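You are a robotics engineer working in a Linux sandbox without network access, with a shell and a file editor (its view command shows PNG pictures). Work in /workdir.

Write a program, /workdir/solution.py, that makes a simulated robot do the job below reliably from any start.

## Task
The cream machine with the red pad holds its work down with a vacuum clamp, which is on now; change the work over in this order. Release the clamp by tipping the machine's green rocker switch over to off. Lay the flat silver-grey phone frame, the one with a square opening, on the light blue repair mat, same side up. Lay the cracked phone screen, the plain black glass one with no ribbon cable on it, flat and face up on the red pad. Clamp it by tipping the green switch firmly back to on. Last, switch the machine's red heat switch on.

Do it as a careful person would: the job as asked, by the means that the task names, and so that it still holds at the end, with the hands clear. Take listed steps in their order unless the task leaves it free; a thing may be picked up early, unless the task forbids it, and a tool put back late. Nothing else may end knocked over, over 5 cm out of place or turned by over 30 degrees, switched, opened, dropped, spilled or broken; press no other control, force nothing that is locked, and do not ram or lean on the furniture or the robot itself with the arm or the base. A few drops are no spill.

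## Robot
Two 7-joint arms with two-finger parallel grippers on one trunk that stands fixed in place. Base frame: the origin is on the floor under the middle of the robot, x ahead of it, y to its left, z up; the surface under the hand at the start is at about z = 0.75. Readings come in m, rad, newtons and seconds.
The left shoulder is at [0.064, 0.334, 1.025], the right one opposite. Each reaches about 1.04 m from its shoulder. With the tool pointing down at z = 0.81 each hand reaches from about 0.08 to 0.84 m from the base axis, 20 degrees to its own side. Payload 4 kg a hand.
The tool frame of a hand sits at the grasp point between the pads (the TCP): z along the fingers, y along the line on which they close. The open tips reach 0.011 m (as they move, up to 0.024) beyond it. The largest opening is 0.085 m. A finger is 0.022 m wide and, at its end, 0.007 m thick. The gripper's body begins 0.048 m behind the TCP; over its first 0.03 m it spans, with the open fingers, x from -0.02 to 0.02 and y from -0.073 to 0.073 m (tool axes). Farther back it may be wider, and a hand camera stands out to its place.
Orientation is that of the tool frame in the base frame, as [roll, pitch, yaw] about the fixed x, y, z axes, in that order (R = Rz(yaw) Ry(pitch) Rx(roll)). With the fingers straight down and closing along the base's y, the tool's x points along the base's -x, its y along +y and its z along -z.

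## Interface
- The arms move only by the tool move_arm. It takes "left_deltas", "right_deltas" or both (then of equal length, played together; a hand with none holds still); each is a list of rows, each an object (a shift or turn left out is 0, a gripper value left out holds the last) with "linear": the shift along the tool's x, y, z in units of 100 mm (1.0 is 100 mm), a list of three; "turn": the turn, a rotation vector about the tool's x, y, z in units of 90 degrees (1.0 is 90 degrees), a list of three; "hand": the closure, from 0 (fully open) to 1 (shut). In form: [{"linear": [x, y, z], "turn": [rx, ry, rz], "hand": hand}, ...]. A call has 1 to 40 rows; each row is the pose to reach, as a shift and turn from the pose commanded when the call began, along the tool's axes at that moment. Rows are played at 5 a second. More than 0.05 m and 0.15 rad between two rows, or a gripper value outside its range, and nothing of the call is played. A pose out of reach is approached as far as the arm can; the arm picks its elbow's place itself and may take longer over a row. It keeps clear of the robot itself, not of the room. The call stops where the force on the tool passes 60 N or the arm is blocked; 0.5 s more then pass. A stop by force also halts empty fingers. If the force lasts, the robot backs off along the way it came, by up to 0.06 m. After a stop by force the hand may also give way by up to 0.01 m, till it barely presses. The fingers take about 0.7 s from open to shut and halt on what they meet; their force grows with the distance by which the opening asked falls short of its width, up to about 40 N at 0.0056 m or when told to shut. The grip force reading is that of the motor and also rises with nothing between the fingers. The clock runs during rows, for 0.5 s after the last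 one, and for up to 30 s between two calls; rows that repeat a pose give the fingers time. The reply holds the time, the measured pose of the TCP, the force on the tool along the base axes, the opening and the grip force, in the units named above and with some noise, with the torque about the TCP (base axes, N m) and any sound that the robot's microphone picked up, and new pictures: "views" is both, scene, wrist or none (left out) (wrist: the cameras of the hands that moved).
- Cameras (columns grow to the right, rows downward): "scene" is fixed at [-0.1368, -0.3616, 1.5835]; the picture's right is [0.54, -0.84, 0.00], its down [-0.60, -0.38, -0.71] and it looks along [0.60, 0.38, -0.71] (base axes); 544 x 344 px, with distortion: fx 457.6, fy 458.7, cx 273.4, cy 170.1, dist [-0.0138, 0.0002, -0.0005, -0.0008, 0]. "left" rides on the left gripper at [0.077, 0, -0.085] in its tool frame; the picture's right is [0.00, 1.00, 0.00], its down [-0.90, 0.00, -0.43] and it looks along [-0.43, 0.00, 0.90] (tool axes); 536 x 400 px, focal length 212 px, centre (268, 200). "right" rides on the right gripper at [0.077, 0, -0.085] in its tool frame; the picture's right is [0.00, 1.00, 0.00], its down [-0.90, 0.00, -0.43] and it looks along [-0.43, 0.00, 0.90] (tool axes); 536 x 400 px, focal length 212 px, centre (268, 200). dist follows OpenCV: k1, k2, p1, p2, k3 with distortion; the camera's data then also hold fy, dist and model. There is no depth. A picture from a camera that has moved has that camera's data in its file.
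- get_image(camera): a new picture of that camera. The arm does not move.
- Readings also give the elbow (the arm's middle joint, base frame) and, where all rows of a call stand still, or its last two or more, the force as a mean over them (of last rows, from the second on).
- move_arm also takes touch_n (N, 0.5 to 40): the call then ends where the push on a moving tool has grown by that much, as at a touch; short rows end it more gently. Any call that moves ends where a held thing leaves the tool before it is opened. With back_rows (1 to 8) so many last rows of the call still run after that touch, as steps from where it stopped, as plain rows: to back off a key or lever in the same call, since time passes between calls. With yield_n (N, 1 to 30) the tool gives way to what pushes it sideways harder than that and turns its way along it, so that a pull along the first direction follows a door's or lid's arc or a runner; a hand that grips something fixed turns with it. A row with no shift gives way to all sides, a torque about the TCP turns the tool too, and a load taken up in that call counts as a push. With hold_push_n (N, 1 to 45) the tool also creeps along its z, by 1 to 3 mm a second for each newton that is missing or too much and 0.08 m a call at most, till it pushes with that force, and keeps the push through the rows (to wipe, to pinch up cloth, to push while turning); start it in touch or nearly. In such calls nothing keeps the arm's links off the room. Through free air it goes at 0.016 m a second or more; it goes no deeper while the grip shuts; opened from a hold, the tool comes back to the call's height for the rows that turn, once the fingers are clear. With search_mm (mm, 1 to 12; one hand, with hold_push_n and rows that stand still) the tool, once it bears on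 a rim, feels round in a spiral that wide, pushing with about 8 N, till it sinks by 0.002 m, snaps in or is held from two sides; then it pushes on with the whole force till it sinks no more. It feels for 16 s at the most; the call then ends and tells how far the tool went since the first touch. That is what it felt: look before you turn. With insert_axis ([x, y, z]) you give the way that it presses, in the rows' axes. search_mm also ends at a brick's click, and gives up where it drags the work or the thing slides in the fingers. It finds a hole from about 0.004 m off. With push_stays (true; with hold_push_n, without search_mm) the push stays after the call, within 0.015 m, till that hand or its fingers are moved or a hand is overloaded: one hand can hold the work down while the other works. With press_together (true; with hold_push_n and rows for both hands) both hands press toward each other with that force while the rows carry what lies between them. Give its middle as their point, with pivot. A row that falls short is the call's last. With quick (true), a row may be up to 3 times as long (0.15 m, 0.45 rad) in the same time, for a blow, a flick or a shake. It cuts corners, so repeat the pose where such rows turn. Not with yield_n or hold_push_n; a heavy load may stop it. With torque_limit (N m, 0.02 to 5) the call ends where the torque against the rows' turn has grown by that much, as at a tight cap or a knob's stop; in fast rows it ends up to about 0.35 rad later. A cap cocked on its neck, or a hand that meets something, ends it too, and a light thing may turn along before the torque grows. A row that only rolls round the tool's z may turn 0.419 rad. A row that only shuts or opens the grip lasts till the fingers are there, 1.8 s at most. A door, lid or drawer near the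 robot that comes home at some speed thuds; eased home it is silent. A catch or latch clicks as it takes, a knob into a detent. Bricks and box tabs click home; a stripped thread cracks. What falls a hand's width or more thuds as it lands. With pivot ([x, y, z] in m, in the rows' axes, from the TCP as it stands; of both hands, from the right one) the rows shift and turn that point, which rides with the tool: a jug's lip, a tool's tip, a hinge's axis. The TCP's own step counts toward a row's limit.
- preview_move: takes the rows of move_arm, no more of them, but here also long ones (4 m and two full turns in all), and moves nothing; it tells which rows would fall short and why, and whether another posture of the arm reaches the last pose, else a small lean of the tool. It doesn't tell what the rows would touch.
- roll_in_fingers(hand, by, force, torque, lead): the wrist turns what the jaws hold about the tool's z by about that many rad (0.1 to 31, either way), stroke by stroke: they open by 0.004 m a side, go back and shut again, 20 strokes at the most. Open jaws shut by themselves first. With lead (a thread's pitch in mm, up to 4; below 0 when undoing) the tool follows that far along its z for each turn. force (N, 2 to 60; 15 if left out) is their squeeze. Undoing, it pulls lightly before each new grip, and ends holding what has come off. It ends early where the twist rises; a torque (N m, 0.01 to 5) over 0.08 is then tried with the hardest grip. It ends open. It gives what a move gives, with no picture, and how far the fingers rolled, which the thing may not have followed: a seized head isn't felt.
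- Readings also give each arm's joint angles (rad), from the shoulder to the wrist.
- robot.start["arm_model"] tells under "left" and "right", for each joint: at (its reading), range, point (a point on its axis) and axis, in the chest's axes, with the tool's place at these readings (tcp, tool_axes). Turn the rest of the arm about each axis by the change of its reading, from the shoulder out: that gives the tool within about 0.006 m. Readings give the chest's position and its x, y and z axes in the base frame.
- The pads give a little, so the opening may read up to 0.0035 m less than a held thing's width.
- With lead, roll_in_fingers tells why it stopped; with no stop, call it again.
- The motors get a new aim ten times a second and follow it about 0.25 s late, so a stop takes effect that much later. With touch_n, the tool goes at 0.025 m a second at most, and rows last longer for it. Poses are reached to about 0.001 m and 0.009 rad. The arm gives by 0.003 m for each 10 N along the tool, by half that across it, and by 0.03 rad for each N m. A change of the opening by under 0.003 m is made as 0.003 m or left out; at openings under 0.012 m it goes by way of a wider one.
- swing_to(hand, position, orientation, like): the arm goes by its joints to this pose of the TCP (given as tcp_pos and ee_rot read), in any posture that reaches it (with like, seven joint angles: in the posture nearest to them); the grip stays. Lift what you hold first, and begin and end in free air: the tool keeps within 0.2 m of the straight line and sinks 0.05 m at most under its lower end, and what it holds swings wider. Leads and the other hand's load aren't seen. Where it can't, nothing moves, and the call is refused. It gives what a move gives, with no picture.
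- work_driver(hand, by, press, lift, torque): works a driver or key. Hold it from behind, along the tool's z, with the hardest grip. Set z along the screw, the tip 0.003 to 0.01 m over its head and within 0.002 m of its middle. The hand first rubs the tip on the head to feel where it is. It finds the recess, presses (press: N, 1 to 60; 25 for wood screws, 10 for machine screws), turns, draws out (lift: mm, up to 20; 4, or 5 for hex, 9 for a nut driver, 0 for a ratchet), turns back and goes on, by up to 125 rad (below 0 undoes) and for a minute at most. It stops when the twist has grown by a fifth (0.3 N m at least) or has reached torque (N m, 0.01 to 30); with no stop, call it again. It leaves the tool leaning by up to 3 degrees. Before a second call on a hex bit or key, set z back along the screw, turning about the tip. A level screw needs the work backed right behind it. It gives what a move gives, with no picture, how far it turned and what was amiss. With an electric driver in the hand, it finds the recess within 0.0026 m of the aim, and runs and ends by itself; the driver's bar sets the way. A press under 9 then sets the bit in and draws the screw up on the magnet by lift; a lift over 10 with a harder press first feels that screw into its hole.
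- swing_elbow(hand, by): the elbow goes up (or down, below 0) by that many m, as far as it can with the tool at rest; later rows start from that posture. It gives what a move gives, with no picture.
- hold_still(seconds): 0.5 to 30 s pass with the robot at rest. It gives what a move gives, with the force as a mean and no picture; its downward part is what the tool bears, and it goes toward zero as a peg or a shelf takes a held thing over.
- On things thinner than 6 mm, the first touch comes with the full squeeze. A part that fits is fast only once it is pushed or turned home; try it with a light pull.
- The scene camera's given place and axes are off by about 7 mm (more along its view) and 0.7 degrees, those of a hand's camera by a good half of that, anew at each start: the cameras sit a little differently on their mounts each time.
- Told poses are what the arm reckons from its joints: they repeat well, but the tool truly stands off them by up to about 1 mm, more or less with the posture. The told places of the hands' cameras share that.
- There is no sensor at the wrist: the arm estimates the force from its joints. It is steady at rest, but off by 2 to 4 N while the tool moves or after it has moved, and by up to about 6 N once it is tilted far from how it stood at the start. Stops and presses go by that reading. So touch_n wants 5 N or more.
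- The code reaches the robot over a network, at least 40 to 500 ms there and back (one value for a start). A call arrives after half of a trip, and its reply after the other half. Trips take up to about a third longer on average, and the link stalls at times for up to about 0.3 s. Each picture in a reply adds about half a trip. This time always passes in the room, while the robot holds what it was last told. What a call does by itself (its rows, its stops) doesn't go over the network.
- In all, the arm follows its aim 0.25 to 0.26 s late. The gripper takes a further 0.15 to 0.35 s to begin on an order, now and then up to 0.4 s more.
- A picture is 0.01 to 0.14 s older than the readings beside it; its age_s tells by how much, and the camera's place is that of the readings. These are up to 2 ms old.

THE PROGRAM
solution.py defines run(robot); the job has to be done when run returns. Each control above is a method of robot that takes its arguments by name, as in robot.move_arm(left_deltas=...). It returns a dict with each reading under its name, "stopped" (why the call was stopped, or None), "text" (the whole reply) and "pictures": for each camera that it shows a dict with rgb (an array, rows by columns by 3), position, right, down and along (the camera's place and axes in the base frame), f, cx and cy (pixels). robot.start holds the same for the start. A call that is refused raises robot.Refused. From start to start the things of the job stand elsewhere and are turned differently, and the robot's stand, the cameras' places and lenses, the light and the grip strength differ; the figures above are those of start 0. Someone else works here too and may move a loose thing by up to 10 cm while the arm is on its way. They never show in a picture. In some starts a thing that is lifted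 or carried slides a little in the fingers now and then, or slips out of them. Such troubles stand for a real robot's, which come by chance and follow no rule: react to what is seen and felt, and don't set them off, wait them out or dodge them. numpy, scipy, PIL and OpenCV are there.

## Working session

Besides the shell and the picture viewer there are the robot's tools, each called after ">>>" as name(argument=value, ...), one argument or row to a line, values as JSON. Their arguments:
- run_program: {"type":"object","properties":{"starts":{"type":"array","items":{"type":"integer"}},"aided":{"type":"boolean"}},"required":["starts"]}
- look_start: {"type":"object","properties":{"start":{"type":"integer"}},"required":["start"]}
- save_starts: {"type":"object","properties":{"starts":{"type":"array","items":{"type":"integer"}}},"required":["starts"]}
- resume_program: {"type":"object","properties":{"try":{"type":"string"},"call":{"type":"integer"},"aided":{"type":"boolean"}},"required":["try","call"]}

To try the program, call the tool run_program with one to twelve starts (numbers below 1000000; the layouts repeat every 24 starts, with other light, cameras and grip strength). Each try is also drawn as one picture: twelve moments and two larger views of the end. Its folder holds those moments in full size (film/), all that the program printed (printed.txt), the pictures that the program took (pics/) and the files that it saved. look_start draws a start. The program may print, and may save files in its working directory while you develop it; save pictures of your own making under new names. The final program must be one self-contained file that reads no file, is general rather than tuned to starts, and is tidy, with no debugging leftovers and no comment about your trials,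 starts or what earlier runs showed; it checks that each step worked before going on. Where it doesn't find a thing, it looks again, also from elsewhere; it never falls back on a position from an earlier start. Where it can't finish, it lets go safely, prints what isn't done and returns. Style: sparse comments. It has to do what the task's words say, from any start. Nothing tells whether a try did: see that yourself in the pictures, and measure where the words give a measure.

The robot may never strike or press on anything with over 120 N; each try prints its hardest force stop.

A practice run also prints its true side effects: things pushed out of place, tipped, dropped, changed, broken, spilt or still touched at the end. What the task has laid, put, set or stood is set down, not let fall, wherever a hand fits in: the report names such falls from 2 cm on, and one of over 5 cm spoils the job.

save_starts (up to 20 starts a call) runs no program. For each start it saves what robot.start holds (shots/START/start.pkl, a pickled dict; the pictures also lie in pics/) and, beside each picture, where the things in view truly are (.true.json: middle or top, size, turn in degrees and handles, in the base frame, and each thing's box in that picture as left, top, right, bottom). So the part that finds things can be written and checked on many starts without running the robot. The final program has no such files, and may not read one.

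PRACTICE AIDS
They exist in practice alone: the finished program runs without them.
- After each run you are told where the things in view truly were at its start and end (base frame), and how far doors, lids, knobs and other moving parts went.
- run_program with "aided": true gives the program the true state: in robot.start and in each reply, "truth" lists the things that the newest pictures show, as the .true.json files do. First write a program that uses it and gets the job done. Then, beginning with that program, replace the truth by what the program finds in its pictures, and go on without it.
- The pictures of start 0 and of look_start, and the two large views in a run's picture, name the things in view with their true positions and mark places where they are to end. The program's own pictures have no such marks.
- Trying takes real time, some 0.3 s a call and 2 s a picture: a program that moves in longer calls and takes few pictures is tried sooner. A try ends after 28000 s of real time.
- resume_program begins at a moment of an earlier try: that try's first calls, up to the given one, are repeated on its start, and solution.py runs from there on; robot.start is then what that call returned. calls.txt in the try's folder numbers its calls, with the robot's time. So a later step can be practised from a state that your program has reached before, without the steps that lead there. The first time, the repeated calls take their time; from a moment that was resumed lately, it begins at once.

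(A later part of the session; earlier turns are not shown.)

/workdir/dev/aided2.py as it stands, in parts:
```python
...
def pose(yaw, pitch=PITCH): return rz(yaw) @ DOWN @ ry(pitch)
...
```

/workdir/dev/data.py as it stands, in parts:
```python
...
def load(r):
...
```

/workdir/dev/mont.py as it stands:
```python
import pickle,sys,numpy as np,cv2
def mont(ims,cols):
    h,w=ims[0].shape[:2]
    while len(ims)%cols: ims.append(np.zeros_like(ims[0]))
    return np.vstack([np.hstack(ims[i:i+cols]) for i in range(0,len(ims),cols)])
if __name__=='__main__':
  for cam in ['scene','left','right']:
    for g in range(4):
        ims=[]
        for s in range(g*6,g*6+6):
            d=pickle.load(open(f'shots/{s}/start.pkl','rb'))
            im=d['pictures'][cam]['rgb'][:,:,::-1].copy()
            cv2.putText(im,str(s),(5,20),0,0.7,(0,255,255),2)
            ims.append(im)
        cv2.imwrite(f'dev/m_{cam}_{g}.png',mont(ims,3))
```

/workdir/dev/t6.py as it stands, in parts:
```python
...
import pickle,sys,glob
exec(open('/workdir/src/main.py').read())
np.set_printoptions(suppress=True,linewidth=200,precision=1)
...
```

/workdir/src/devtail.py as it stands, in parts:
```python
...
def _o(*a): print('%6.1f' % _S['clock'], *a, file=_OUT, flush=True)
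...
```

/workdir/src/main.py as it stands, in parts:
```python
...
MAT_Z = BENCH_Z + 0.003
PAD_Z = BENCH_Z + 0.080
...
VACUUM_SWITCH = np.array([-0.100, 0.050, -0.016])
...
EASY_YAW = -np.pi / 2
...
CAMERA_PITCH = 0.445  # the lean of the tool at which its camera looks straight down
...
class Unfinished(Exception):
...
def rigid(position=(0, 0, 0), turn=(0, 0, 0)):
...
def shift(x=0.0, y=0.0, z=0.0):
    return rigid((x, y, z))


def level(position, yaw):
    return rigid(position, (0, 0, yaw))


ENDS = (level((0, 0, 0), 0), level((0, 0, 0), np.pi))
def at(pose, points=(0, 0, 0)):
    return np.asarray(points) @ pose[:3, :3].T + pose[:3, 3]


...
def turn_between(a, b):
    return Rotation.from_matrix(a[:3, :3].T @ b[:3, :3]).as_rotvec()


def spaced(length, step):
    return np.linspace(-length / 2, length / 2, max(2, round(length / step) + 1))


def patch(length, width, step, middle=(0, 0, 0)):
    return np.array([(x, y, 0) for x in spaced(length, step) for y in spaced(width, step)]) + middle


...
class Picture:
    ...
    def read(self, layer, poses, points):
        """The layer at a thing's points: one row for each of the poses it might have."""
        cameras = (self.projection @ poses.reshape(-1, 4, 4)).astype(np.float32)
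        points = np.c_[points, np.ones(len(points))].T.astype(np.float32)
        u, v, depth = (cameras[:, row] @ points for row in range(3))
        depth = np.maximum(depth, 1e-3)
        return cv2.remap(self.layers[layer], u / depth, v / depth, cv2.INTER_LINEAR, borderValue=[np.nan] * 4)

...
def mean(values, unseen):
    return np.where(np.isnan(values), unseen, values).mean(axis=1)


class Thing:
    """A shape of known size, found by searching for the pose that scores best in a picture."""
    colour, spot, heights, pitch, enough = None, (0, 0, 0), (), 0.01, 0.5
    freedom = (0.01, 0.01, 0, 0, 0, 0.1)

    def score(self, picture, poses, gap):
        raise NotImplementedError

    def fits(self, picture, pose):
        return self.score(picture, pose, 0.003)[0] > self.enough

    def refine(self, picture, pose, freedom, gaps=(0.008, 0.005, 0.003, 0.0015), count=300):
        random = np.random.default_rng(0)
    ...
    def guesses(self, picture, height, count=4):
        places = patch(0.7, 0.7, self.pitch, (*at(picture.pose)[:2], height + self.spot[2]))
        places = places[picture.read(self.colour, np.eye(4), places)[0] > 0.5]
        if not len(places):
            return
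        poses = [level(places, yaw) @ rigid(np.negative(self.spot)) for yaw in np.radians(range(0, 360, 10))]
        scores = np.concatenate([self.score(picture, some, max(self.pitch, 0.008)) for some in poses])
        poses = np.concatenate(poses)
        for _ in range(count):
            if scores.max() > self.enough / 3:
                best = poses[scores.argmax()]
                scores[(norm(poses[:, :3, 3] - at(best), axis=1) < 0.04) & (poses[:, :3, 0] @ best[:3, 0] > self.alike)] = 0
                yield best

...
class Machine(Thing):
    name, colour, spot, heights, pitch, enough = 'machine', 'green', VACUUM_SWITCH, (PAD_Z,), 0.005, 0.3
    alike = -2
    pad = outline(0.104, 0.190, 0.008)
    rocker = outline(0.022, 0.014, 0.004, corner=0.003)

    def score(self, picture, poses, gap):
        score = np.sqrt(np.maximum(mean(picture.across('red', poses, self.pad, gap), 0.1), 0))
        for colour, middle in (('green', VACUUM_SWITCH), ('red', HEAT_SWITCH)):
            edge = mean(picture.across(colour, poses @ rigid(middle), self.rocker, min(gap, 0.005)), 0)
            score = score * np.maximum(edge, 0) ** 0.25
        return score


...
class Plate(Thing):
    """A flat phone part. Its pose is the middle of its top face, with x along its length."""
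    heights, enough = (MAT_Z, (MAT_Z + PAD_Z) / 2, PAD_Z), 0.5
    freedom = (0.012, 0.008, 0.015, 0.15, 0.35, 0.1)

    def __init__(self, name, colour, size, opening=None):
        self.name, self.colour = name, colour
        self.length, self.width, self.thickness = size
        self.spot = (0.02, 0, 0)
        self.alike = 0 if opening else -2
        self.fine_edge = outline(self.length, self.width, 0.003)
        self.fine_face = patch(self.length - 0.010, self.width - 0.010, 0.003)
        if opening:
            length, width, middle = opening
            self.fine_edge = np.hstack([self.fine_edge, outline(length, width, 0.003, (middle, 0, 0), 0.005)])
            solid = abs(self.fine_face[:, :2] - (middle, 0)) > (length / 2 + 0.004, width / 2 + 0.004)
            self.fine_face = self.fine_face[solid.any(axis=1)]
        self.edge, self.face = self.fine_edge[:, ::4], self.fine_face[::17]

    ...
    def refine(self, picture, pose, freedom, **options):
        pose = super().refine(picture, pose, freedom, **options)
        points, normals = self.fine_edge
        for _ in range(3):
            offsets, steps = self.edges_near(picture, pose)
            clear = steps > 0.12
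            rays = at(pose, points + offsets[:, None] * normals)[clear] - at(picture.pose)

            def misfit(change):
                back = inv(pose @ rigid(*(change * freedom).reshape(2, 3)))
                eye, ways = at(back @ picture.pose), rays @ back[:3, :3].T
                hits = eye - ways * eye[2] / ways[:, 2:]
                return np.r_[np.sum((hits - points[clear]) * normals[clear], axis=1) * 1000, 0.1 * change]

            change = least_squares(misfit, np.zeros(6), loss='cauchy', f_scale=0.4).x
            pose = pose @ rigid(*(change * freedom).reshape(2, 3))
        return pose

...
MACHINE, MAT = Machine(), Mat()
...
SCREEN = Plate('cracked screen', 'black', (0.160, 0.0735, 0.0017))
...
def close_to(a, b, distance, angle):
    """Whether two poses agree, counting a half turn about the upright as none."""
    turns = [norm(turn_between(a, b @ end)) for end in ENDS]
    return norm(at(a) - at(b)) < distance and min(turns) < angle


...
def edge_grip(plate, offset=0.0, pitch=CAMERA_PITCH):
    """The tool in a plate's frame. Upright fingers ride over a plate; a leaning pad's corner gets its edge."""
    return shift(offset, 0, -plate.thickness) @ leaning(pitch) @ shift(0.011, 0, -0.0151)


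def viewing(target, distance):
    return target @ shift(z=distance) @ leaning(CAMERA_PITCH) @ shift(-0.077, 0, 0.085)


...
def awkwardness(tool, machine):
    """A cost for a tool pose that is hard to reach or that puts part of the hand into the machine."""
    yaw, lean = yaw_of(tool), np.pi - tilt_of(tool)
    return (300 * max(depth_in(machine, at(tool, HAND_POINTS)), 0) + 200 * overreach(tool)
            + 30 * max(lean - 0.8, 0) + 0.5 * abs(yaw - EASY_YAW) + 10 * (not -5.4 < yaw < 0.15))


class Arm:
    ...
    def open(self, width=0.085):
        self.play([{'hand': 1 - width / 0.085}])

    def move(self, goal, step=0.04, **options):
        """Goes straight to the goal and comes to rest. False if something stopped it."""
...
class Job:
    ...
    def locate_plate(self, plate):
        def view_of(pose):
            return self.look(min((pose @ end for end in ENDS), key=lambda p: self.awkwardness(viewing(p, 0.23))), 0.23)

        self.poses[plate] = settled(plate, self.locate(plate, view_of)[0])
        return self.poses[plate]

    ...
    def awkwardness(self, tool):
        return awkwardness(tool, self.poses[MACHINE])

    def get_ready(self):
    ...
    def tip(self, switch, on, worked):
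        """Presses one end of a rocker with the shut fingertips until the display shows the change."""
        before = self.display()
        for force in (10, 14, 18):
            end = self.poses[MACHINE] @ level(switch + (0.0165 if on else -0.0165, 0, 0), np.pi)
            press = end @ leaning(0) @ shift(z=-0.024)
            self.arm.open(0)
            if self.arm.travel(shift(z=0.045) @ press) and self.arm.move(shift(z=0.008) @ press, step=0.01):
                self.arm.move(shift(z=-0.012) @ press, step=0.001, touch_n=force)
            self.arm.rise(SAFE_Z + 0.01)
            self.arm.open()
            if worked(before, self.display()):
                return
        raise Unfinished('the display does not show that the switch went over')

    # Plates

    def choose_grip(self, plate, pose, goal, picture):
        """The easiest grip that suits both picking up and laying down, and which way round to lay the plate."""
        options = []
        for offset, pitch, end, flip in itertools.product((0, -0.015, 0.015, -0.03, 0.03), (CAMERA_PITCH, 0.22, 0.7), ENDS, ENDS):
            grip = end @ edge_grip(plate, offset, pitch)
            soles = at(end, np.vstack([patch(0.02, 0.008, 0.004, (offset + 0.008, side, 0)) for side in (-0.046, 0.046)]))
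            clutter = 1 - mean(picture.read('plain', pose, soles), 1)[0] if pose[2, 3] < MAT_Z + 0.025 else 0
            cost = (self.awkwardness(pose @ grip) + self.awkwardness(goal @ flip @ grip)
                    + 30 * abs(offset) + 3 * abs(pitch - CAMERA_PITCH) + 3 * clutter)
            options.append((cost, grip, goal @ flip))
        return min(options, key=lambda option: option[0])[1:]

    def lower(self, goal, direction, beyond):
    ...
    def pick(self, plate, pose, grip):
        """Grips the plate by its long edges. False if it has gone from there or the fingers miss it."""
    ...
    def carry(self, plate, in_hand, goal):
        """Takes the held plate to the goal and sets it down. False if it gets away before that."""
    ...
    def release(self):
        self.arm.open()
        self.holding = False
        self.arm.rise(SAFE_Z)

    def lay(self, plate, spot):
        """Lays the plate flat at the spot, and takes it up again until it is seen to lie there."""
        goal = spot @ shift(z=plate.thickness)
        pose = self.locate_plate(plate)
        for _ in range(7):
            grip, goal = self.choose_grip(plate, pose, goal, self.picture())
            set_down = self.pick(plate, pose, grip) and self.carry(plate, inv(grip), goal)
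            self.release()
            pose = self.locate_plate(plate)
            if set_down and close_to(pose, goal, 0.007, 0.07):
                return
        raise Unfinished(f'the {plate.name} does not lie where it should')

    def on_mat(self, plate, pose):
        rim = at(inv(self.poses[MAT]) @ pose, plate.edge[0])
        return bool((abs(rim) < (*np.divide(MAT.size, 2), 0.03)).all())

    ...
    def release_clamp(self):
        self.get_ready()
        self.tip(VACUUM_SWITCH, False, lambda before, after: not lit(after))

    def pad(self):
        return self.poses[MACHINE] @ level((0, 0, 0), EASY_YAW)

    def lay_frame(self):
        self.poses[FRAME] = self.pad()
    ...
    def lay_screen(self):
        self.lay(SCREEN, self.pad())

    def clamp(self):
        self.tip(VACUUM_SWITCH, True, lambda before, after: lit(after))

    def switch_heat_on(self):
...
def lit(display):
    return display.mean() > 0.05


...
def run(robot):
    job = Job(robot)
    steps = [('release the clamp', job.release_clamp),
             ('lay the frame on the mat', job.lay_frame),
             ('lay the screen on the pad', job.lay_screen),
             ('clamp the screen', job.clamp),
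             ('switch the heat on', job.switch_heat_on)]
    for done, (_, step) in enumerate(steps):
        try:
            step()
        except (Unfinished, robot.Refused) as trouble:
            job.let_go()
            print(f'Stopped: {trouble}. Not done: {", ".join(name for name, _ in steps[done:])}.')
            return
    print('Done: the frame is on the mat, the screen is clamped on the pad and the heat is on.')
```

View /workdir/dev/v.png

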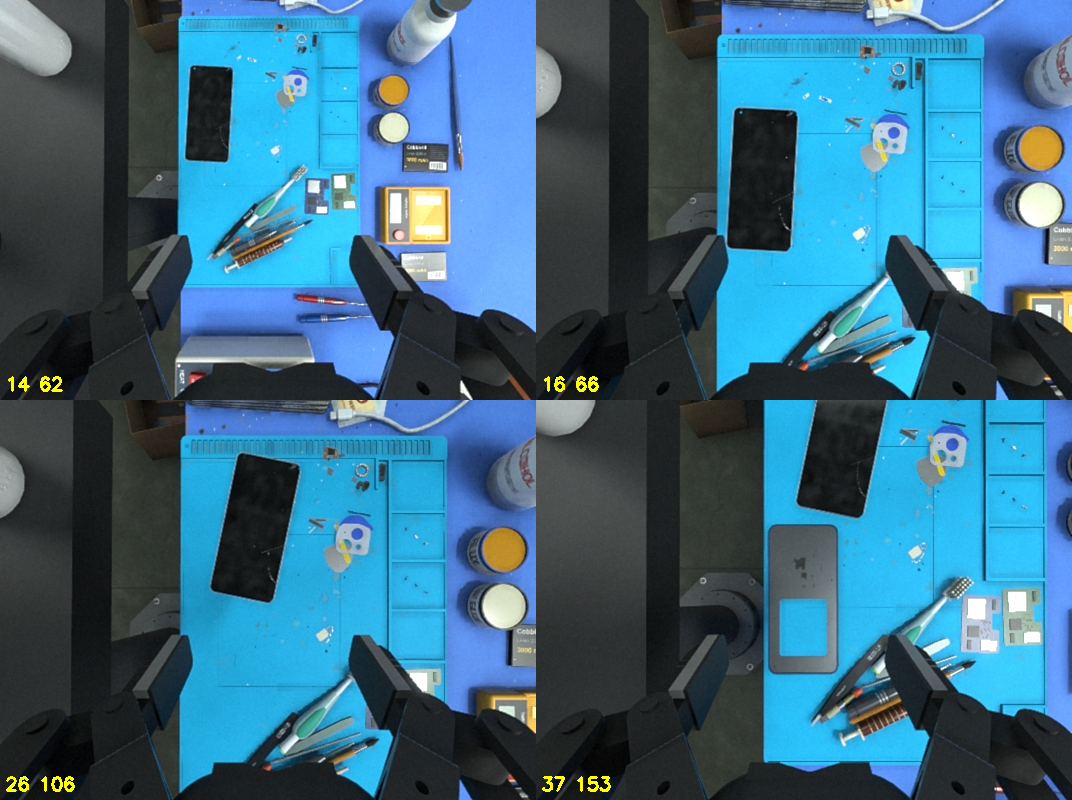

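```bash
cd /workdir && python - <<'EOF'
import re
s=open('src/main.py').read()
def rep(a,b,n=1):
    global s
    assert s.count(a)==n,(a,s.count(a))
    s=s.replace(a,b)

rep('''    colour, spot, heights, pitch, enough = None, (0, 0, 0), (), 0.01, 0.5
    freedom = (0.01, 0.01, 0, 0, 0, 0.1)
''','''    colour, spot = None, (0, 0, 0)  # a colour that it shows, and where
    heights, pitch = (), 0.01  # the planes that are searched, and how finely
    enough = 0.5
    freedom = (0.01, 0.01, 0, 0, 0, 0.1)
    try_both_ends = False
''')
rep("    alike = -2\n","",2)
rep('''                scores[(norm(poses[:, :3, 3] - at(best), axis=1) < 0.04) & (poses[:, :3, 0] @ best[:3, 0] > self.alike)] = 0
''','''                reverse = self.try_both_ends & (poses[:, :3, 0] @ best[:3, 0] < 0)
                scores[(norm(poses[:, :3, 3] - at(best), axis=1) < 0.04) & ~reverse] = 0
''')
rep('''    heights, enough = (MAT_Z, (MAT_Z + PAD_Z) / 2, PAD_Z), 0.5
''','''    spot, heights = (0.02, 0, 0), (MAT_Z, (MAT_Z + PAD_Z) / 2, PAD_Z)
''')
rep('''        self.spot = (0.02, 0, 0)
        self.alike = 0 if opening else -2
''','''        self.try_both_ends = opening is not None
''')

rep('''    def choose_grip(self, plate, pose, goal, picture):
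        """The easiest grip that suits both picking up and laying down, and which way round to lay the plate."""
        options = []
        for offset, pitch, end, flip in itertools.product((0, -0.015, 0.015, -0.03, 0.03), (CAMERA_PITCH, 0.22, 0.7), ENDS, ENDS):
            grip = end @ edge_grip(plate, offset, pitch)
            soles = at(end, np.vstack([patch(0.02, 0.008, 0.004, (offset + 0.008, side, 0)) for side in (-0.046, 0.046)]))
            clutter = 1 - mean(picture.read('plain', pose, soles), 1)[0] if pose[2, 3] < MAT_Z + 0.025 else 0
            cost = (self.awkwardness(pose @ grip) + self.awkwardness(goal @ flip @ grip)
                    + 30 * abs(offset) + 3 * abs(pitch - CAMERA_PITCH) + 3 * clutter)
            options.append((cost, grip, goal @ flip))
        return min(options, key=lambda option: option[0])[1:]
''','''    def choose_grip(self, plate, pose, goal, missed):
        """The easiest grip that suits both picking up and laying down, and which way round to lay the plate."""
        picture, options = self.picture(), []
        for offset, pitch, end, flip in itertools.product(spaced(0.06, 0.015), (CAMERA_PITCH, 0.22, 0.7), ENDS, ENDS):
            grip = end @ edge_grip(plate, offset, pitch)
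            clutter = 1 - mean(picture.read('plain', pose @ end @ shift(offset), FINGER_MARKS), 1)[0]
            cost = (self.awkwardness(pose @ grip) + self.awkwardness(goal @ flip @ grip)
                    + 30 * abs(offset) + 3 * abs(pitch - CAMERA_PITCH) + 3 * clutter * (pose[2, 3] < MAT_Z + 0.025)
                    + 2 * sum(close_to(pose @ grip, tool, 0.02, 0.3) for tool in missed))
            options.append((cost, grip, goal @ flip))
        cost, grip, goal = min(options, key=lambda option: option[0])
        if cost > 15:
            raise Unfinished(f'the hand cannot get at the {plate.name}')
        return grip, goal
''')
rep('''        pose = self.locate_plate(plate)
        for _ in range(7):
            grip, goal = self.choose_grip(plate, pose, goal, self.picture())
            set_down = self.pick(plate, pose, grip) and self.carry(plate, inv(grip), goal)
            self.release()
''','''        pose, missed = self.locate_plate(plate), []
        for _ in range(8):
            grip, goal = self.choose_grip(plate, pose, goal, missed)
            if not self.pick(plate, pose, grip):
                missed.append(pose @ grip)
            set_down = self.holding and self.carry(plate, inv(grip), goal)
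            self.release()
''')
rep('''def viewing(target, distance):''','''FINGER_MARKS = np.vstack([patch(0.02, 0.008, 0.004, (0.008, side, 0)) for side in (-0.046, 0.046)])


def viewing(target, distance):''')
rep('''        self.get_ready()
        self.tip(VACUUM_SWITCH, False, lambda before, after: not lit(after))

    def pad(self):
        return self.poses[MACHINE] @ level((0, 0, 0), EASY_YAW)
''','''        self.get_ready()
        self.switch_vacuum(False)
''')
rep('''        raise Unfinished('the display does not show that the switch went over')
''','''        raise Unfinished('the display does not show that the switch went over')

    def switch_vacuum(self, on):
        self.tip(VACUUM_SWITCH, on, lambda before, after: lit(after) == on)
''')
rep('''    def on_mat(self, plate, pose):''','''    def pad(self):
        return self.poses[MACHINE] @ level((0, 0, 0), EASY_YAW)

    def on_mat(self, plate, pose):''')
rep('''        self.tip(VACUUM_SWITCH, True, lambda before, after: lit(after))
''','''        for _ in range(3):
            self.switch_vacuum(True)
            if close_to(self.locate_plate(SCREEN), self.pad(), 0.012, 0.1):
                return
            self.switch_vacuum(False)
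            self.lay_screen()
        raise Unfinished('the screen does not stay in the middle of the pad')
''')
rep("except (Unfinished, robot.Refused) as trouble:","except Exception as trouble:")
open('src/main.py','w').write(s)
EOF
cat > src/droptail.py <<'EOF'

# ---- development only: let a plate go on its way, to practise the recovery ----
import traceback
_travel = Arm.travel; _D = {'done': set(), 'plate': None, 'rng': None}
_carry = Job.carry
def _carry2(self, plate, *a):
    _D['plate'] = plate; _D['job'] = self
    try: return _carry(self, plate, *a)
    finally: _D['plate'] = None
Job.carry = _carry2
def _travel2(self, goal, step=0.04):
    pl = _D['plate']
    if _D['rng'] is None: _D['rng'] = np.random.default_rng(int(abs(self.robot.start['pictures']['right']['rgb'].astype(int).sum())) + SEED)
    if pl is not None and pl.name not in _D['done'] and norm(at(goal)[:2] - at(self.pose)[:2]) > 0.2:
        _D['done'].add(pl.name)
        y = at(_D['job'].poses[MACHINE])[1] + _D['rng'].uniform(*RANGE)
        share = (y - at(self.pose)[1]) / (at(goal)[1] - at(self.pose)[1])
        mid = self.pose @ rigid(share * at(inv(self.pose) @ goal), share * turn_between(self.pose, goal))
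        self.move(mid, step); self.open(0.08); self.open(0.065)
        _o('DROP', pl.name, at(mid))
        return False
    return _travel(self, goal, step)
Arm.travel = _travel2
EOF
cat >> src/devtail.py <<'EOF'
import traceback
_let_go = Job.let_go
def _lg(self): _o('LET GO', traceback.format_exc()[-600:]); _let_go(self)
Job.let_go = _lg
EOF
(cat src/main.py src/devtail.py src/droptail.py; echo "SEED=0; RANGE=(0.10,0.17)") > solution.py; python -c "import solution"; awk 'length>120' src/main.py
```

```text
        return mean(picture.across('cyan', poses, self.edge, 2 * gap), 0.3) * np.sqrt(mean(picture.read('cyan', poses, self.face), 0.7))
```

>>> run_program(
  starts=[11,12,13,14],
  aided=true,
)

```text
start 11: the program ran to its end; ended at 254 s after 142 calls; force stops 0; side effects: none; picture: runs/022_start11/film.png
truly, at the start (base frame, m): vacuum switch middle [0.35, -0.155, 0.811], turned to 9.0 degrees (shut -9.0, open 9.0); phone midframe middle [0.438, -0.246, 0.832], turned 86.0 degrees; silicone repair mat middle [0.447, 0.201, 0.753], turned -90.0 degrees; cracked phone screen middle [0.347, 0.263, 0.754], turned -93.0 degrees; separator pad top [0.45, -0.205, 0.83], turned -90.0 degrees; heat switch middle [0.35, -0.125, 0.811], turned to -9.0 degrees (shut -9.0, open 9.0); temperature dial middle [0.349, -0.275, 0.818], turned to 0.0 degrees (shut 0.0, open 270.0); heated screen separator middle [0.412, -0.205, 0.79], turned -90.0 degrees; tweezer leaf middle [0.389, 0.071, 0.757], turned to -0.0 degrees (shut 0.0, open 3.0); small glue tube middle [0.377, 0.042, 0.757], turned -142.0 degrees; cross precision screwdriver middle [0.437, 0.06, 0.759], turned 26.0 degrees; flux syringe middle [0.43, 0.033, 0.759], turned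 26.0 degrees; black tweezers middle [0.387, 0.068, 0.754], turned -132.0 degrees; flux brush middle [0.452, 0.056, 0.756], turned 26.0 degrees; steel probe middle [0.448, 0.076, 0.755], turned 18.0 degrees; cleaning brush middle [0.458, 0.126, 0.761], turned 45.0 degrees
truly, at the end (base frame, m): vacuum switch middle [0.35, -0.155, 0.811], turned to -9.0 degrees (shut -9.0, open 9.0); phone midframe middle [0.404, -0.067, 0.801], turned 80.0 degrees; silicone repair mat middle [0.447, 0.201, 0.753], turned -90.0 degrees; cracked phone screen middle [0.348, 0.325, 0.755], turned -90.0 degrees; separator pad top [0.45, -0.205, 0.83], turned -90.0 degrees; heat switch middle [0.35, -0.125, 0.811], turned to -9.0 degrees (shut -9.0, open 9.0); curing box lid middle [0.454, -0.5, 0.804], turned to -0.0 degrees (shut 0.0, open 105.0); uv curing box middle [0.426, -0.5, 0.773], turned -90.0 degrees; uv curing box cord middle [0.617, -0.553, 0.759]; uv curing box plug middle [0.735, -0.56, 0.765], turned -90.0 degrees; temperature dial middle [0.349, -0.275, 0.818], turned to 0.0 degrees (shut 0.0, open 270.0); heated screen separator middle [0.412, -0.205, 0.79], turned -90.0 degrees; heated screen separator cord middle [0.611, -0.195, 0.76]; heated screen separator plug middle [0.735, -0.2, 0.765], turned -90.0 degrees; top tool cabinet drawer middle [0.413, -0.42, 0.537], slid to 0.0 (shut 0.0, open 0.315); spare phone display middle [0.387, 0.497, 0.761], turned -91.0 degrees
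truly, parts that move: vacuum switch turns from -9 (shut) to 9 (open) degrees: 9 at the start, -9 to 9 on the way, -9 at the end; heat switch turns from -9 (shut) to 9 (open) degrees: -9 at the start, -9 to -9 on the way, -9 at the end; temperature dial turns from 0 (shut) to 270 (open) degrees: 0 at the start, 0 to 0 on the way, 0 at the end; tweezer leaf turns from 0 (shut) to 3 (open) degrees: -0 at the start, -0 to -0 on the way, -0 at the end; curing box lid turns from 0 (shut) to 105 (open) degrees: -0 at the start, -0 to -0 on the way, -0 at the end; curing start button slides from 0 (shut) to 3 (open) mm: -0 at the start, -0 to -0 on the way, -0 at the end; glass cleaner spray trigger turns from 0 (shut) to 20 (open) degrees: -0 at the start, -0 to -0 on the way, -0 at the end; test button slides from 0 (shut) to 3 (open) mm: -0 at the start, -0 to -0 on the way, -0 at the end
Stopped: the phone frame was not found. Not done: lay the frame on the mat, lay the screen on the pad, clamp the screen, switch the heat on.

start 12: the program ran to its end; ended at 242 s after 153 calls; force stops 0; side effects: midframe was dropped, not set down; picture: runs/022_start12/film.png
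truly, at the start (base frame, m): vacuum switch middle [0.35, -0.155, 0.811], turned to 9.0 degrees (shut -9.0, open 9.0); phone midframe middle [0.444, -0.242, 0.832], turned -122.0 degrees; silicone repair mat middle [0.447, 0.202, 0.753], turned -90.0 degrees; cracked phone screen middle [0.347, 0.263, 0.754], turned -93.0 degrees; separator pad top [0.45, -0.205, 0.83], turned -90.0 degrees; heat switch middle [0.35, -0.125, 0.811], turned to -9.0 degrees (shut -9.0, open 9.0); temperature dial middle [0.349, -0.275, 0.818], turned to -0.0 degrees (shut 0.0, open 270.0); heated screen separator middle [0.412, -0.205, 0.79], turned -90.0 degrees; tweezer leaf middle [0.389, 0.071, 0.757], turned to -0.0 degrees (shut 0.0, open 3.0); black tweezers middle [0.387, 0.068, 0.754], turned -132.0 degrees; small glue tube middle [0.377, 0.042, 0.757], turned -142.0 degrees; cross precision screwdriver middle [0.437, 0.06, 0.759], turned 26.0 degrees; cleaning brush middle [0.458, 0.126, 0.761], turned 45.0 degrees; flux syringe middle [0.43, 0.033, 0.759], turned 26.0 degrees; steel probe middle [0.448, 0.076, 0.755], turned 18.0 degrees; nylon pry stick middle [0.452, 0.09, 0.754], turned 26.0 degrees
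truly, at the end (base frame, m): vacuum switch middle [0.35, -0.155, 0.811], turned to -9.0 degrees (shut -9.0, open 9.0); phone midframe middle [0.387, -0.033, 0.755], turned -169.0 degrees; silicone repair mat middle [0.447, 0.202, 0.753], turned -90.0 degrees; cracked phone screen middle [0.347, 0.326, 0.755], turned -90.0 degrees; separator pad top [0.45, -0.205, 0.83], turned -90.0 degrees; heat switch middle [0.35, -0.125, 0.811], turned to 9.0 degrees (shut -9.0, open 9.0); small glue tube middle [0.375, 0.043, 0.757], turned -139.0 degrees; flux syringe middle [0.431, 0.031, 0.759], turned 18.0 degrees; cross precision screwdriver middle [0.437, 0.061, 0.759], turned 23.0 degrees; tweezer leaf middle [0.389, 0.071, 0.757], turned to -0.0 degrees (shut 0.0, open 3.0); black tweezers middle [0.387, 0.068, 0.754], turned -132.0 degrees; flux brush middle [0.452, 0.057, 0.756], turned 24.0 degrees; heated screen separator middle [0.413, -0.205, 0.79], turned -90.0 degrees; steel probe middle [0.448, 0.076, 0.755], turned 18.0 degrees; nylon pry stick middle [0.452, 0.09, 0.754], turned 27.0 degrees; star precision screwdriver middle [0.55, -0.045, 0.755], turned -6.0 degrees
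truly, parts that move: vacuum switch turns from -9 (shut) to 9 (open) degrees: 9 at the start, -9 to 9 on the way, -9 at the end; heat switch turns from -9 (shut) to 9 (open) degrees: -9 at the start, -9 to 9 on the way, 9 at the end; temperature dial turns from 0 (shut) to 270 (open) degrees: -0 at the start, -0 to -0 on the way, 0 at the end; tweezer leaf turns from 0 (shut) to 3 (open) degrees: -0 at the start, -0 to -0 on the way, -0 at the end; focus knob turns from 0 (shut) to 270 (open) degrees: 269.8 at the start, 269.8 to 269.8 on the way, 269.8 at the end; microscope head slides from 0 (shut) to 30 (open) mm: 30 at the start, 30 to 30 on the way, 30 at the end; glass cleaner spray trigger turns from 0 (shut) to 20 (open) degrees: -0 at the start, -0 to -0 on the way, -0 at the end; curing box lid turns from 0 (shut) to 105 (open) degrees: -0 at the start, -0 to -0 on the way, -0 at the end
Stopped: the phone frame does not lie where it should. Not done: lay the frame on the mat, lay the screen on the pad, clamp the screen, switch the heat on.

start 13: the program ran to its end; ended at 286 s after 134 calls; force stops 0; side effects: midframe tipped; picture: runs/022_start13/film.png
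truly, at the start (base frame, m): vacuum switch middle [0.4, -0.155, 0.811], turned to 9.0 degrees (shut -9.0, open 9.0); phone midframe middle [0.496, -0.23, 0.832], turned 97.0 degrees; silicone repair mat middle [0.497, 0.202, 0.753], turned -90.0 degrees; cracked phone screen middle [0.397, 0.263, 0.754], turned -93.0 degrees; separator pad top [0.5, -0.205, 0.83], turned -90.0 degrees; heat switch middle [0.4, -0.125, 0.811], turned to -9.0 degrees (shut -9.0, open 9.0); temperature dial middle [0.399, -0.275, 0.818], turned to 0.0 degrees (shut 0.0, open 270.0); heated screen separator middle [0.462, -0.205, 0.79], turned -90.0 degrees; small glue tube middle [0.427, 0.042, 0.757], turned -142.0 degrees; tweezer leaf middle [0.439, 0.071, 0.757], turned to -0.0 degrees (shut 0.0, open 3.0); cross precision screwdriver middle [0.487, 0.06, 0.759], turned 26.0 degrees; black tweezers middle [0.437, 0.068, 0.754], turned -132.0 degrees; flux syringe middle [0.48, 0.033, 0.759], turned 26.0 degrees; flux brush middle [0.502, 0.056, 0.756], turned 26.0 degrees; steel probe middle [0.498, 0.076, 0.755], turned 18.0 degrees; cleaning brush middle [0.508, 0.126, 0.761], turned 45.0 degrees
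truly, at the end (base frame, m): vacuum switch middle [0.4, -0.155, 0.811], turned to -9.0 degrees (shut -9.0, open 9.0); phone midframe middle [0.464, -0.082, 0.805], turned 95.0 degrees; silicone repair mat middle [0.497, 0.202, 0.753], turned -90.0 degrees; cracked phone screen middle [0.39, 0.328, 0.755], turned -90.0 degrees; separator pad top [0.5, -0.205, 0.83], turned -90.0 degrees; heat switch middle [0.4, -0.125, 0.811], turned to -9.0 degrees (shut -9.0, open 9.0); sim card middle [0.506, 0.202, 0.753], turned -90.0 degrees; side key middle [0.499, 0.327, 0.754], turned -90.0 degrees; steel opening pick middle [0.524, 0.289, 0.753], turned -90.0 degrees; polyimide tape strip middle [0.532, 0.296, 0.754], turned -90.0 degrees; cleaning brush middle [0.508, 0.126, 0.761], turned 45.0 degrees; camera lens cover middle [0.54, 0.309, 0.755], turned -90.0 degrees; plastic opening pick middle [0.542, 0.321, 0.753], turned -30.0 degrees; black tweezers middle [0.437, 0.068, 0.754], turned -132.0 degrees; plastic opening pick middle [0.547, 0.323, 0.754], turned -5.0 degrees; tweezer leaf middle [0.439, 0.071, 0.757], turned to -0.0 degrees (shut 0.0, open 3.0)
truly, parts that move: vacuum switch turns from -9 (shut) to 9 (open) degrees: 9 at the start, -9 to 9 on the way, -9 at the end; heat switch turns from -9 (shut) to 9 (open) degrees: -9 at the start, -9 to -9 on the way, -9 at the end; temperature dial turns from 0 (shut) to 270 (open) degrees: 0 at the start, 0 to 0 on the way, 0 at the end; tweezer leaf turns from 0 (shut) to 3 (open) degrees: -0 at the start, -0 to -0 on the way, -0 at the end; curing box lid turns from 0 (shut) to 105 (open) degrees: -0 at the start, -0 to -0 on the way, -0 at the end; curing start button slides from 0 (shut) to 3 (open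) mm: -0 at the start, -0 to -0 on the way, -0 at the end; glass cleaner spray trigger turns from 0 (shut) to 20 (open) degrees: -0 at the start, -0 to -0 on the way, -0 at the end; alcohol dish slides from 0 (shut) to 7 (open) mm: -0 at the start, -0 to -0 on the way, -0 at the end
Stopped: the phone frame was not found. Not done: lay the frame on the mat, lay the screen on the pad, clamp the screen, switch the heat on.

start 14: the program ran to its end; ended at 284 s after 173 calls; force stops 0; side effects: none; picture: runs/022_start14/film.png
truly, at the start (base frame, m): vacuum switch middle [0.4, -0.205, 0.811], turned to 9.0 degrees (shut -9.0, open 9.0); phone midframe middle [0.497, -0.24, 0.832], turned -104.0 degrees; silicone repair mat middle [0.497, 0.151, 0.753], turned -90.0 degrees; cracked phone screen middle [0.397, 0.213, 0.754], turned -93.0 degrees; separator pad top [0.5, -0.255, 0.83], turned -90.0 degrees; heat switch middle [0.4, -0.175, 0.811], turned to -9.0 degrees (shut -9.0, open 9.0); temperature dial middle [0.399, -0.325, 0.818], turned to 0.0 degrees (shut 0.0, open 270.0); heated screen separator middle [0.462, -0.255, 0.79], turned -90.0 degrees; tweezer leaf middle [0.439, 0.021, 0.757], turned to -0.0 degrees (shut 0.0, open 3.0); small glue tube middle [0.427, -0.008, 0.757], turned -142.0 degrees; black tweezers middle [0.437, 0.018, 0.754], turned -132.0 degrees; cross precision screwdriver middle [0.487, 0.01, 0.759], turned 26.0 degrees; cleaning brush middle [0.508, 0.076, 0.761], turned 45.0 degrees; curing box lid middle [0.504, -0.55, 0.804], turned to -0.0 degrees (shut 0.0, open 105.0); flux syringe middle [0.48, -0.017, 0.759], turned 26.0 degrees; steel probe middle [0.498, 0.026, 0.755], turned 18.0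 degrees
truly, at the end (base frame, m): vacuum switch middle [0.4, -0.205, 0.811], turned to 9.0 degrees (shut -9.0, open 9.0); phone midframe middle [0.391, 0.109, 0.754], turned -90.0 degrees; silicone repair mat middle [0.497, 0.151, 0.753], turned -90.0 degrees; cracked phone screen middle [0.5, -0.256, 0.831], turned -89.0 degrees; separator pad top [0.5, -0.255, 0.83], turned -90.0 degrees; heat switch middle [0.4, -0.175, 0.811], turned to 9.0 degrees (shut -9.0, open 9.0); temperature dial middle [0.399, -0.325, 0.818], turned to 0.0 degrees (shut 0.0, open 270.0); heated screen separator middle [0.462, -0.255, 0.79], turned -90.0 degrees; curing box lid middle [0.504, -0.55, 0.804], turned to -0.0 degrees (shut 0.0, open 105.0); uv curing box middle [0.476, -0.55, 0.773], turned -90.0 degrees; heated screen separator cord middle [0.661, -0.245, 0.76]; flat precision screwdriver middle [0.605, -0.122, 0.755], turned 3.0 degrees; star precision screwdriver middle [0.6, -0.095, 0.755], turned -6.0 degrees; curing start button middle [0.416, -0.63, 0.798], slid to -0.0 (shut 0.0, open 0.003); flux syringe middle [0.48, -0.017, 0.759], turned 26.0 degrees; small glue tube middle [0.427, -0.008, 0.757], turned -142.0 degrees
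truly, parts that move: vacuum switch turns from -9 (shut) to 9 (open) degrees: 9 at the start, -9 to 9 on the way, 9 at the end; heat switch turns from -9 (shut) to 9 (open) degrees: -9 at the start, -9 to 9 on the way, 9 at the end; temperature dial turns from 0 (shut) to 270 (open) degrees: 0 at the start, 0 to 0 on the way, 0 at the end; tweezer leaf turns from 0 (shut) to 3 (open) degrees: -0 at the start, -0 to -0 on the way, -0 at the end; curing box lid turns from 0 (shut) to 105 (open) degrees: -0 at the start, -0 to -0 on the way, -0 at the end; curing start button slides from 0 (shut) to 3 (open) mm: -0 at the start, -0 to -0 on the way, -0 at the end
Done: the frame is on the mat, the screen is clamped on the pad and the heat is on.
```

```bash
cd /workdir && for s in 11 12 13; do echo == $s; sed -n '/DROP/,$p' runs/022_start$s/out.txt | grep -v "^ *File\|^    [a-z^]" | cut -c1-170 | head -48; done; echo == 14;  grep -A3 DROP runs/022_start14/out.txt | cut -c1-170
```

```text
== 11
 140.9 DROP phone frame [ 0.408 -0.06   0.873]
 140.9 carry False 0.065
 252.3 LET GO 43, in lay_frame
    ~~~~~~~~^^^^^^^^^^^^^^^^^^^^^^^^^^^^^^
                                       ~~~~~~~~~~~^^^^^^^^^^^^^^^^
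<run_path>.Unfinished: the phone frame was not found

== 12
 141.0 DROP phone frame [ 0.413 -0.068  0.873]
 141.0 carry False 0.0656
 147.9 located #33 phone frame [ 0.386 -0.031  0.753] y-168.1 t6.9 TRUE [0.387, -0.031, 0.755] -168.0 4
 147.9 grip [-0.007  0.     0.015] y0.0 t167.4 goal [0.37  0.152 0.755] y-118.6 t0.0
 154.4   stop 5 the force [ 0.395 -0.035  0.807] [0.5, 1.2, 0.1] w 0.0852
 154.4 pick False 0.0852 0.0 [0.89, 0.55, 0.211, 2.112, -0.368, 0.244, -0.183]
 158.4 located #35 phone frame [ 0.386 -0.03   0.753] y-168.4 t2.8 TRUE [0.387, -0.031, 0.755] -168.0 4
 158.4 grip [0.023 0.    0.015] y0.0 t167.4 goal [0.37  0.152 0.755] y-118.6 t0.0
 165.1   refit #37 [-0.2 -0.5  0. ] [0.  0.  0.1] True [ 0.386 -0.029  0.755] TRUE [0.387, -0.031, 0.755] -168.0 4
 168.4   stop 5 the force [ 0.364 -0.033  0.777] [0.5, 1.5, -0.5] w 0.0852
 170.1   stop 5 the force [ 0.365 -0.033  0.778] [-0.4, 3.2, 1.7] w 0.0852
 170.1 lower 7.9
 172.8 pick False 0.0653 0.0 [1.114, 0.628, 0.342, 2.117, -0.265, 0.255, -0.398]
 177.5 located #38 phone frame [ 0.386 -0.03   0.753] y-168.1 t6.0 TRUE [0.387, -0.031, 0.755] -168.0 4
 177.5 grip [-0.033  0.     0.016] y0.0 t154.5 goal [0.37  0.152 0.755] y-118.6 t0.0
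 183.2   stop 5 the force [ 0.418 -0.029  0.81 ] [-0.1, 0.8, 1.3] w 0.0852
 183.2 pick False 0.0852 0.6 [1.077, 0.579, 0.347, 2.227, -0.038, -0.073, -0.604]
 187.2 located #40 phone frame [ 0.386 -0.03   0.752] y-168.3 t2.1 TRUE [0.387, -0.031, 0.755] -168.0 4
 187.2 grip [-0.007  0.     0.015] y0.0 t167.4 goal [0.37  0.152 0.755] y-118.6 t0.0
 193.8   refit #42 [ 0.  -0.8  0. ] [ 0.   0.  -0.3] True [ 0.385 -0.029  0.755] TRUE [0.387, -0.031, 0.755] -168.0 4
 197.1   stop 4 the force [ 0.392 -0.027  0.777] [0.0, -0.1, 4.7] w 0.0857
 198.8   stop 6 the force [ 0.392 -0.027  0.777] [-0.6, -0.3, 3.6] w 0.0852
 198.8 lower 6.7
 201.6 pick False 0.0656 1.3 [1.007, 0.642, 0.264, 2.042, -0.127, 0.29, -0.489]
 206.8 located #43 phone frame [ 0.386 -0.032  0.753] y-168.7 t6.7 TRUE [0.387, -0.033, 0.755] -169.0 4
 206.8 grip [0.023 0.    0.015] y0.0 t167.4 goal [0.37  0.152 0.755] y-118.6 t0.0
 213.2   stop 7 the force [ 0.365 -0.039  0.789] [-0.2, 1.6, 1.0] w 0.0852
 213.2 pick False 0.0852 0.2 [0.904, 0.567, 0.141, 2.192, -0.169, 0.136, -0.442]
 217.4 located #45 phone frame [ 0.386 -0.032  0.752] y-168.9 t2.6 TRUE [0.387, -0.033, 0.755] -169.0 4
 217.4 grip [0.031 0.    0.016] y0.0 t139.9 goal [0.37  0.152 0.755] y-118.6 t0.0
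 225.4   stop 7 the force [ 0.355 -0.038  0.79 ] [0.9, 0.3, 5.0] w 0.0852
 225.4 pick False 0.0852 0.1 [1.614, 0.785, 0.578, 2.447, -0.524, -0.417, -0.536]
 229.6 located #47 phone frame [ 0.386 -0.032  0.753] y-168.7 t6.2 TRUE [0.387, -0.033, 0.755] -169.0 4
 229.6 grip [-0.033  0.     0.016] y0.0 t154.5 goal [0.37  0.152 0.755] y-118.6 t0.0
 236.0   stop 4 the force [ 0.419 -0.031  0.81 ] [0.7, 3.0, 1.5] w 0.0852
 236.0 pick False 0.0852 0.4 [1.016, 0.571, 0.264, 2.227, -0.644, -0.094, 0.002]
 239.9 located #49 phone frame [ 0.386 -0.031  0.752] y-168.9 t2.5 TRUE [0.387, -0.033, 0.755] -169.0 4
 239.9 LET GO Traceback (most recent call last):
    ~~~~^^
    ~~~~~~~~^^^^^^^^^^^^^^^^^^^^^^^^^^^^^^
<run_path>.Unfinished: the phone frame does not lie where it should

== 13
 162.0 DROP phone frame [ 0.463 -0.103  0.873]
 162.0 carry False 0.0653
 282.7 LET GO 43, in lay_frame
    ~~~~~~~~^^^^^^^^^^^^^^^^^^^^^^^^^^^^^^
                                       ~~~~~~~~~~~^^^^^^^^^^^^^^^^
<run_path>.Unfinished: the phone frame was not found

== 14
 134.2 DROP phone frame [ 0.462 -0.111  0.874]
 134.2 carry False 0.0648
 140.3 located #32 phone frame [ 0.463 -0.116  0.802] y-99.4 t35.9 TRUE [0.462, -0.117, 0.803] -104.0 36
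 140.3 grip [-0.003  0.     0.016] y0.0 t154.5 goal [0.394 0.109 0.755] y-90.0 t0.0
--
 199.8 DROP cracked screen [ 0.478 -0.13   0.871]
 199.8 carry False 0.0656
 207.7 located #45 cracked screen [0.44  0.111 0.76 ] y-274.2 t1.3 TRUE [0.438, 0.113, 0.761] -94.0 4
 207.7 grip [ 0.018 -0.     0.017] y-180.0 t154.5 goal [ 0.501 -0.256  0.832] y-269.4 t0.0
```

View /workdir/runs/022_start12/film.png

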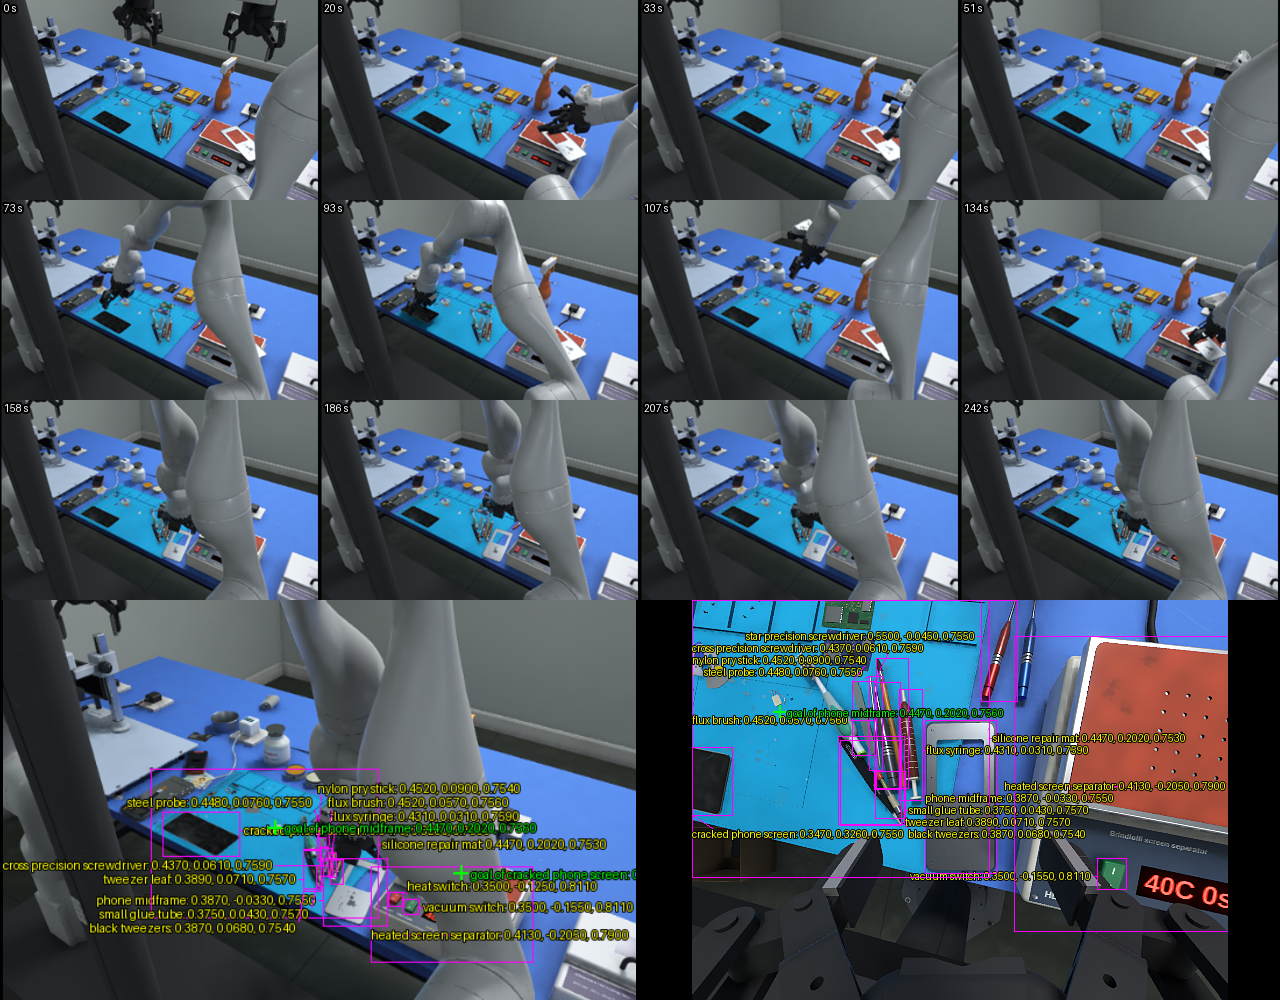

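```bash
cd /workdir && python - <<'EOF'
import pickle,sys,cv2
sys.path.insert(0,'dev')
from mont import mont
ims=[]
for s,t0 in ((11,141),(13,162),(14,134)):
    L=pickle.load(open(f'runs/022_start{s}/log.pkl','rb'))
    k=[i for i,e in enumerate(L) if int(e['tag'])>t0][:3]
    for i in k:
        e=L[i]; im=e['pic']['rgb'][:,:,::-1].copy(); cv2.putText(im,f"{s}:{i} {e['tag']}",(5,390),0,0.6,(0,255,255),2); ims.append(im)
    print(s,k,[t for t in L[k[0]]['truth'] if 'midframe' in t['name']])
cv2.imwrite('dev/v.png',mont(ims,3))
EOF
sed -n '/DROP cracked/,$p' runs/022_start14/out.txt | cut -c1-170 | head -20
```

```text
11 [32, 33, 34] [{'name': 'phone midframe', 'centre': [0.404, -0.067, 0.801], 'size': [0.158, 0.074, 0.002], 'yaw': 80.0, 'tilt': 34, 'foot_top_z': [0.751, 0.852]}]
13 [31, 32, 33] [{'name': 'phone midframe', 'centre': [0.464, -0.082, 0.805], 'size': [0.158, 0.074, 0.002], 'yaw': 95.0, 'tilt': 40, 'foot_top_z': [0.75, 0.86]}]
14 [31, 32, 33] [{'name': 'phone midframe', 'centre': [0.462, -0.117, 0.803], 'size': [0.158, 0.074, 0.002], 'yaw': -104.0, 'tilt': 36, 'foot_top_z': [0.752, 0.853]}]
 199.8 DROP cracked screen [ 0.478 -0.13   0.871]
 199.8 carry False 0.0656
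 207.7 located #45 cracked screen [0.44  0.111 0.76 ] y-274.2 t1.3 TRUE [0.438, 0.113, 0.761] -94.0 4
 207.7 grip [ 0.018 -0.     0.017] y-180.0 t154.5 goal [ 0.501 -0.256  0.832] y-269.4 t0.0
 214.8   refit #47 [ 2.9 -0.6  0. ] [ 0.   0.  -0.1] True [0.44  0.114 0.755] TRUE [0.438, 0.113, 0.761] -94.0 4
 219.6   stop 12 the force [0.442 0.132 0.768] [0.6, 1.0, 2.7] w 0.0851
 219.6 lower -2.9
 222.7 pick True 0.0728 28.3 [0.578, 0.855, -0.229, 1.67, -0.428, 0.339, 1.18]
 224.7   refit #48 [-2.6  1.9  5.6] [ 0.  -3.8 -1.1] True [0.439 0.112 0.859] TRUE [0.44, 0.114, 0.858] -96.0 4
 228.6   refit #49 [ 2.8 -2.2  0.1] [-0.2  7.6 -0.1] True [ 0.503 -0.253  0.856] TRUE [0.501, -0.253, 0.855] -90.0 8
 230.2   refit #50 [-0.1 -0.2  1. ] [0.1 1.  0.2] True [ 0.501 -0.255  0.845] TRUE [0.499, -0.255, 0.843] -89.0 1
 232.9   stop 10 the force [ 0.5   -0.238  0.851] [1.1, 1.0, 3.2] w 0.0728
 234.5   stop 5 the force [ 0.5   -0.238  0.851] [1.2, 0.7, 3.6] w 0.0728
 234.5 lower 6.9
 234.5 carry True 0.0728
 238.5 located #51 cracked screen [ 0.501 -0.255  0.831] y-269.0 t1.0 TRUE [0.5, -0.256, 0.831] -89.0 0
 242.1 located #52 machine [ 0.502 -0.255  0.83 ] y-0.3 t0.0 TRUE [0.5, -0.255, 0.83] -90.0 None
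 242.1 display 0.000 
 252.9   stop 14 the force [ 0.418 -0.204  0.839] [1.0, 1.8, 1.4] w 0.0
 259.7 located #53 machine [ 0.501 -0.255  0.83 ] y0.6 t0.0 TRUE [0.5, -0.255, 0.83] -90.0 None
```

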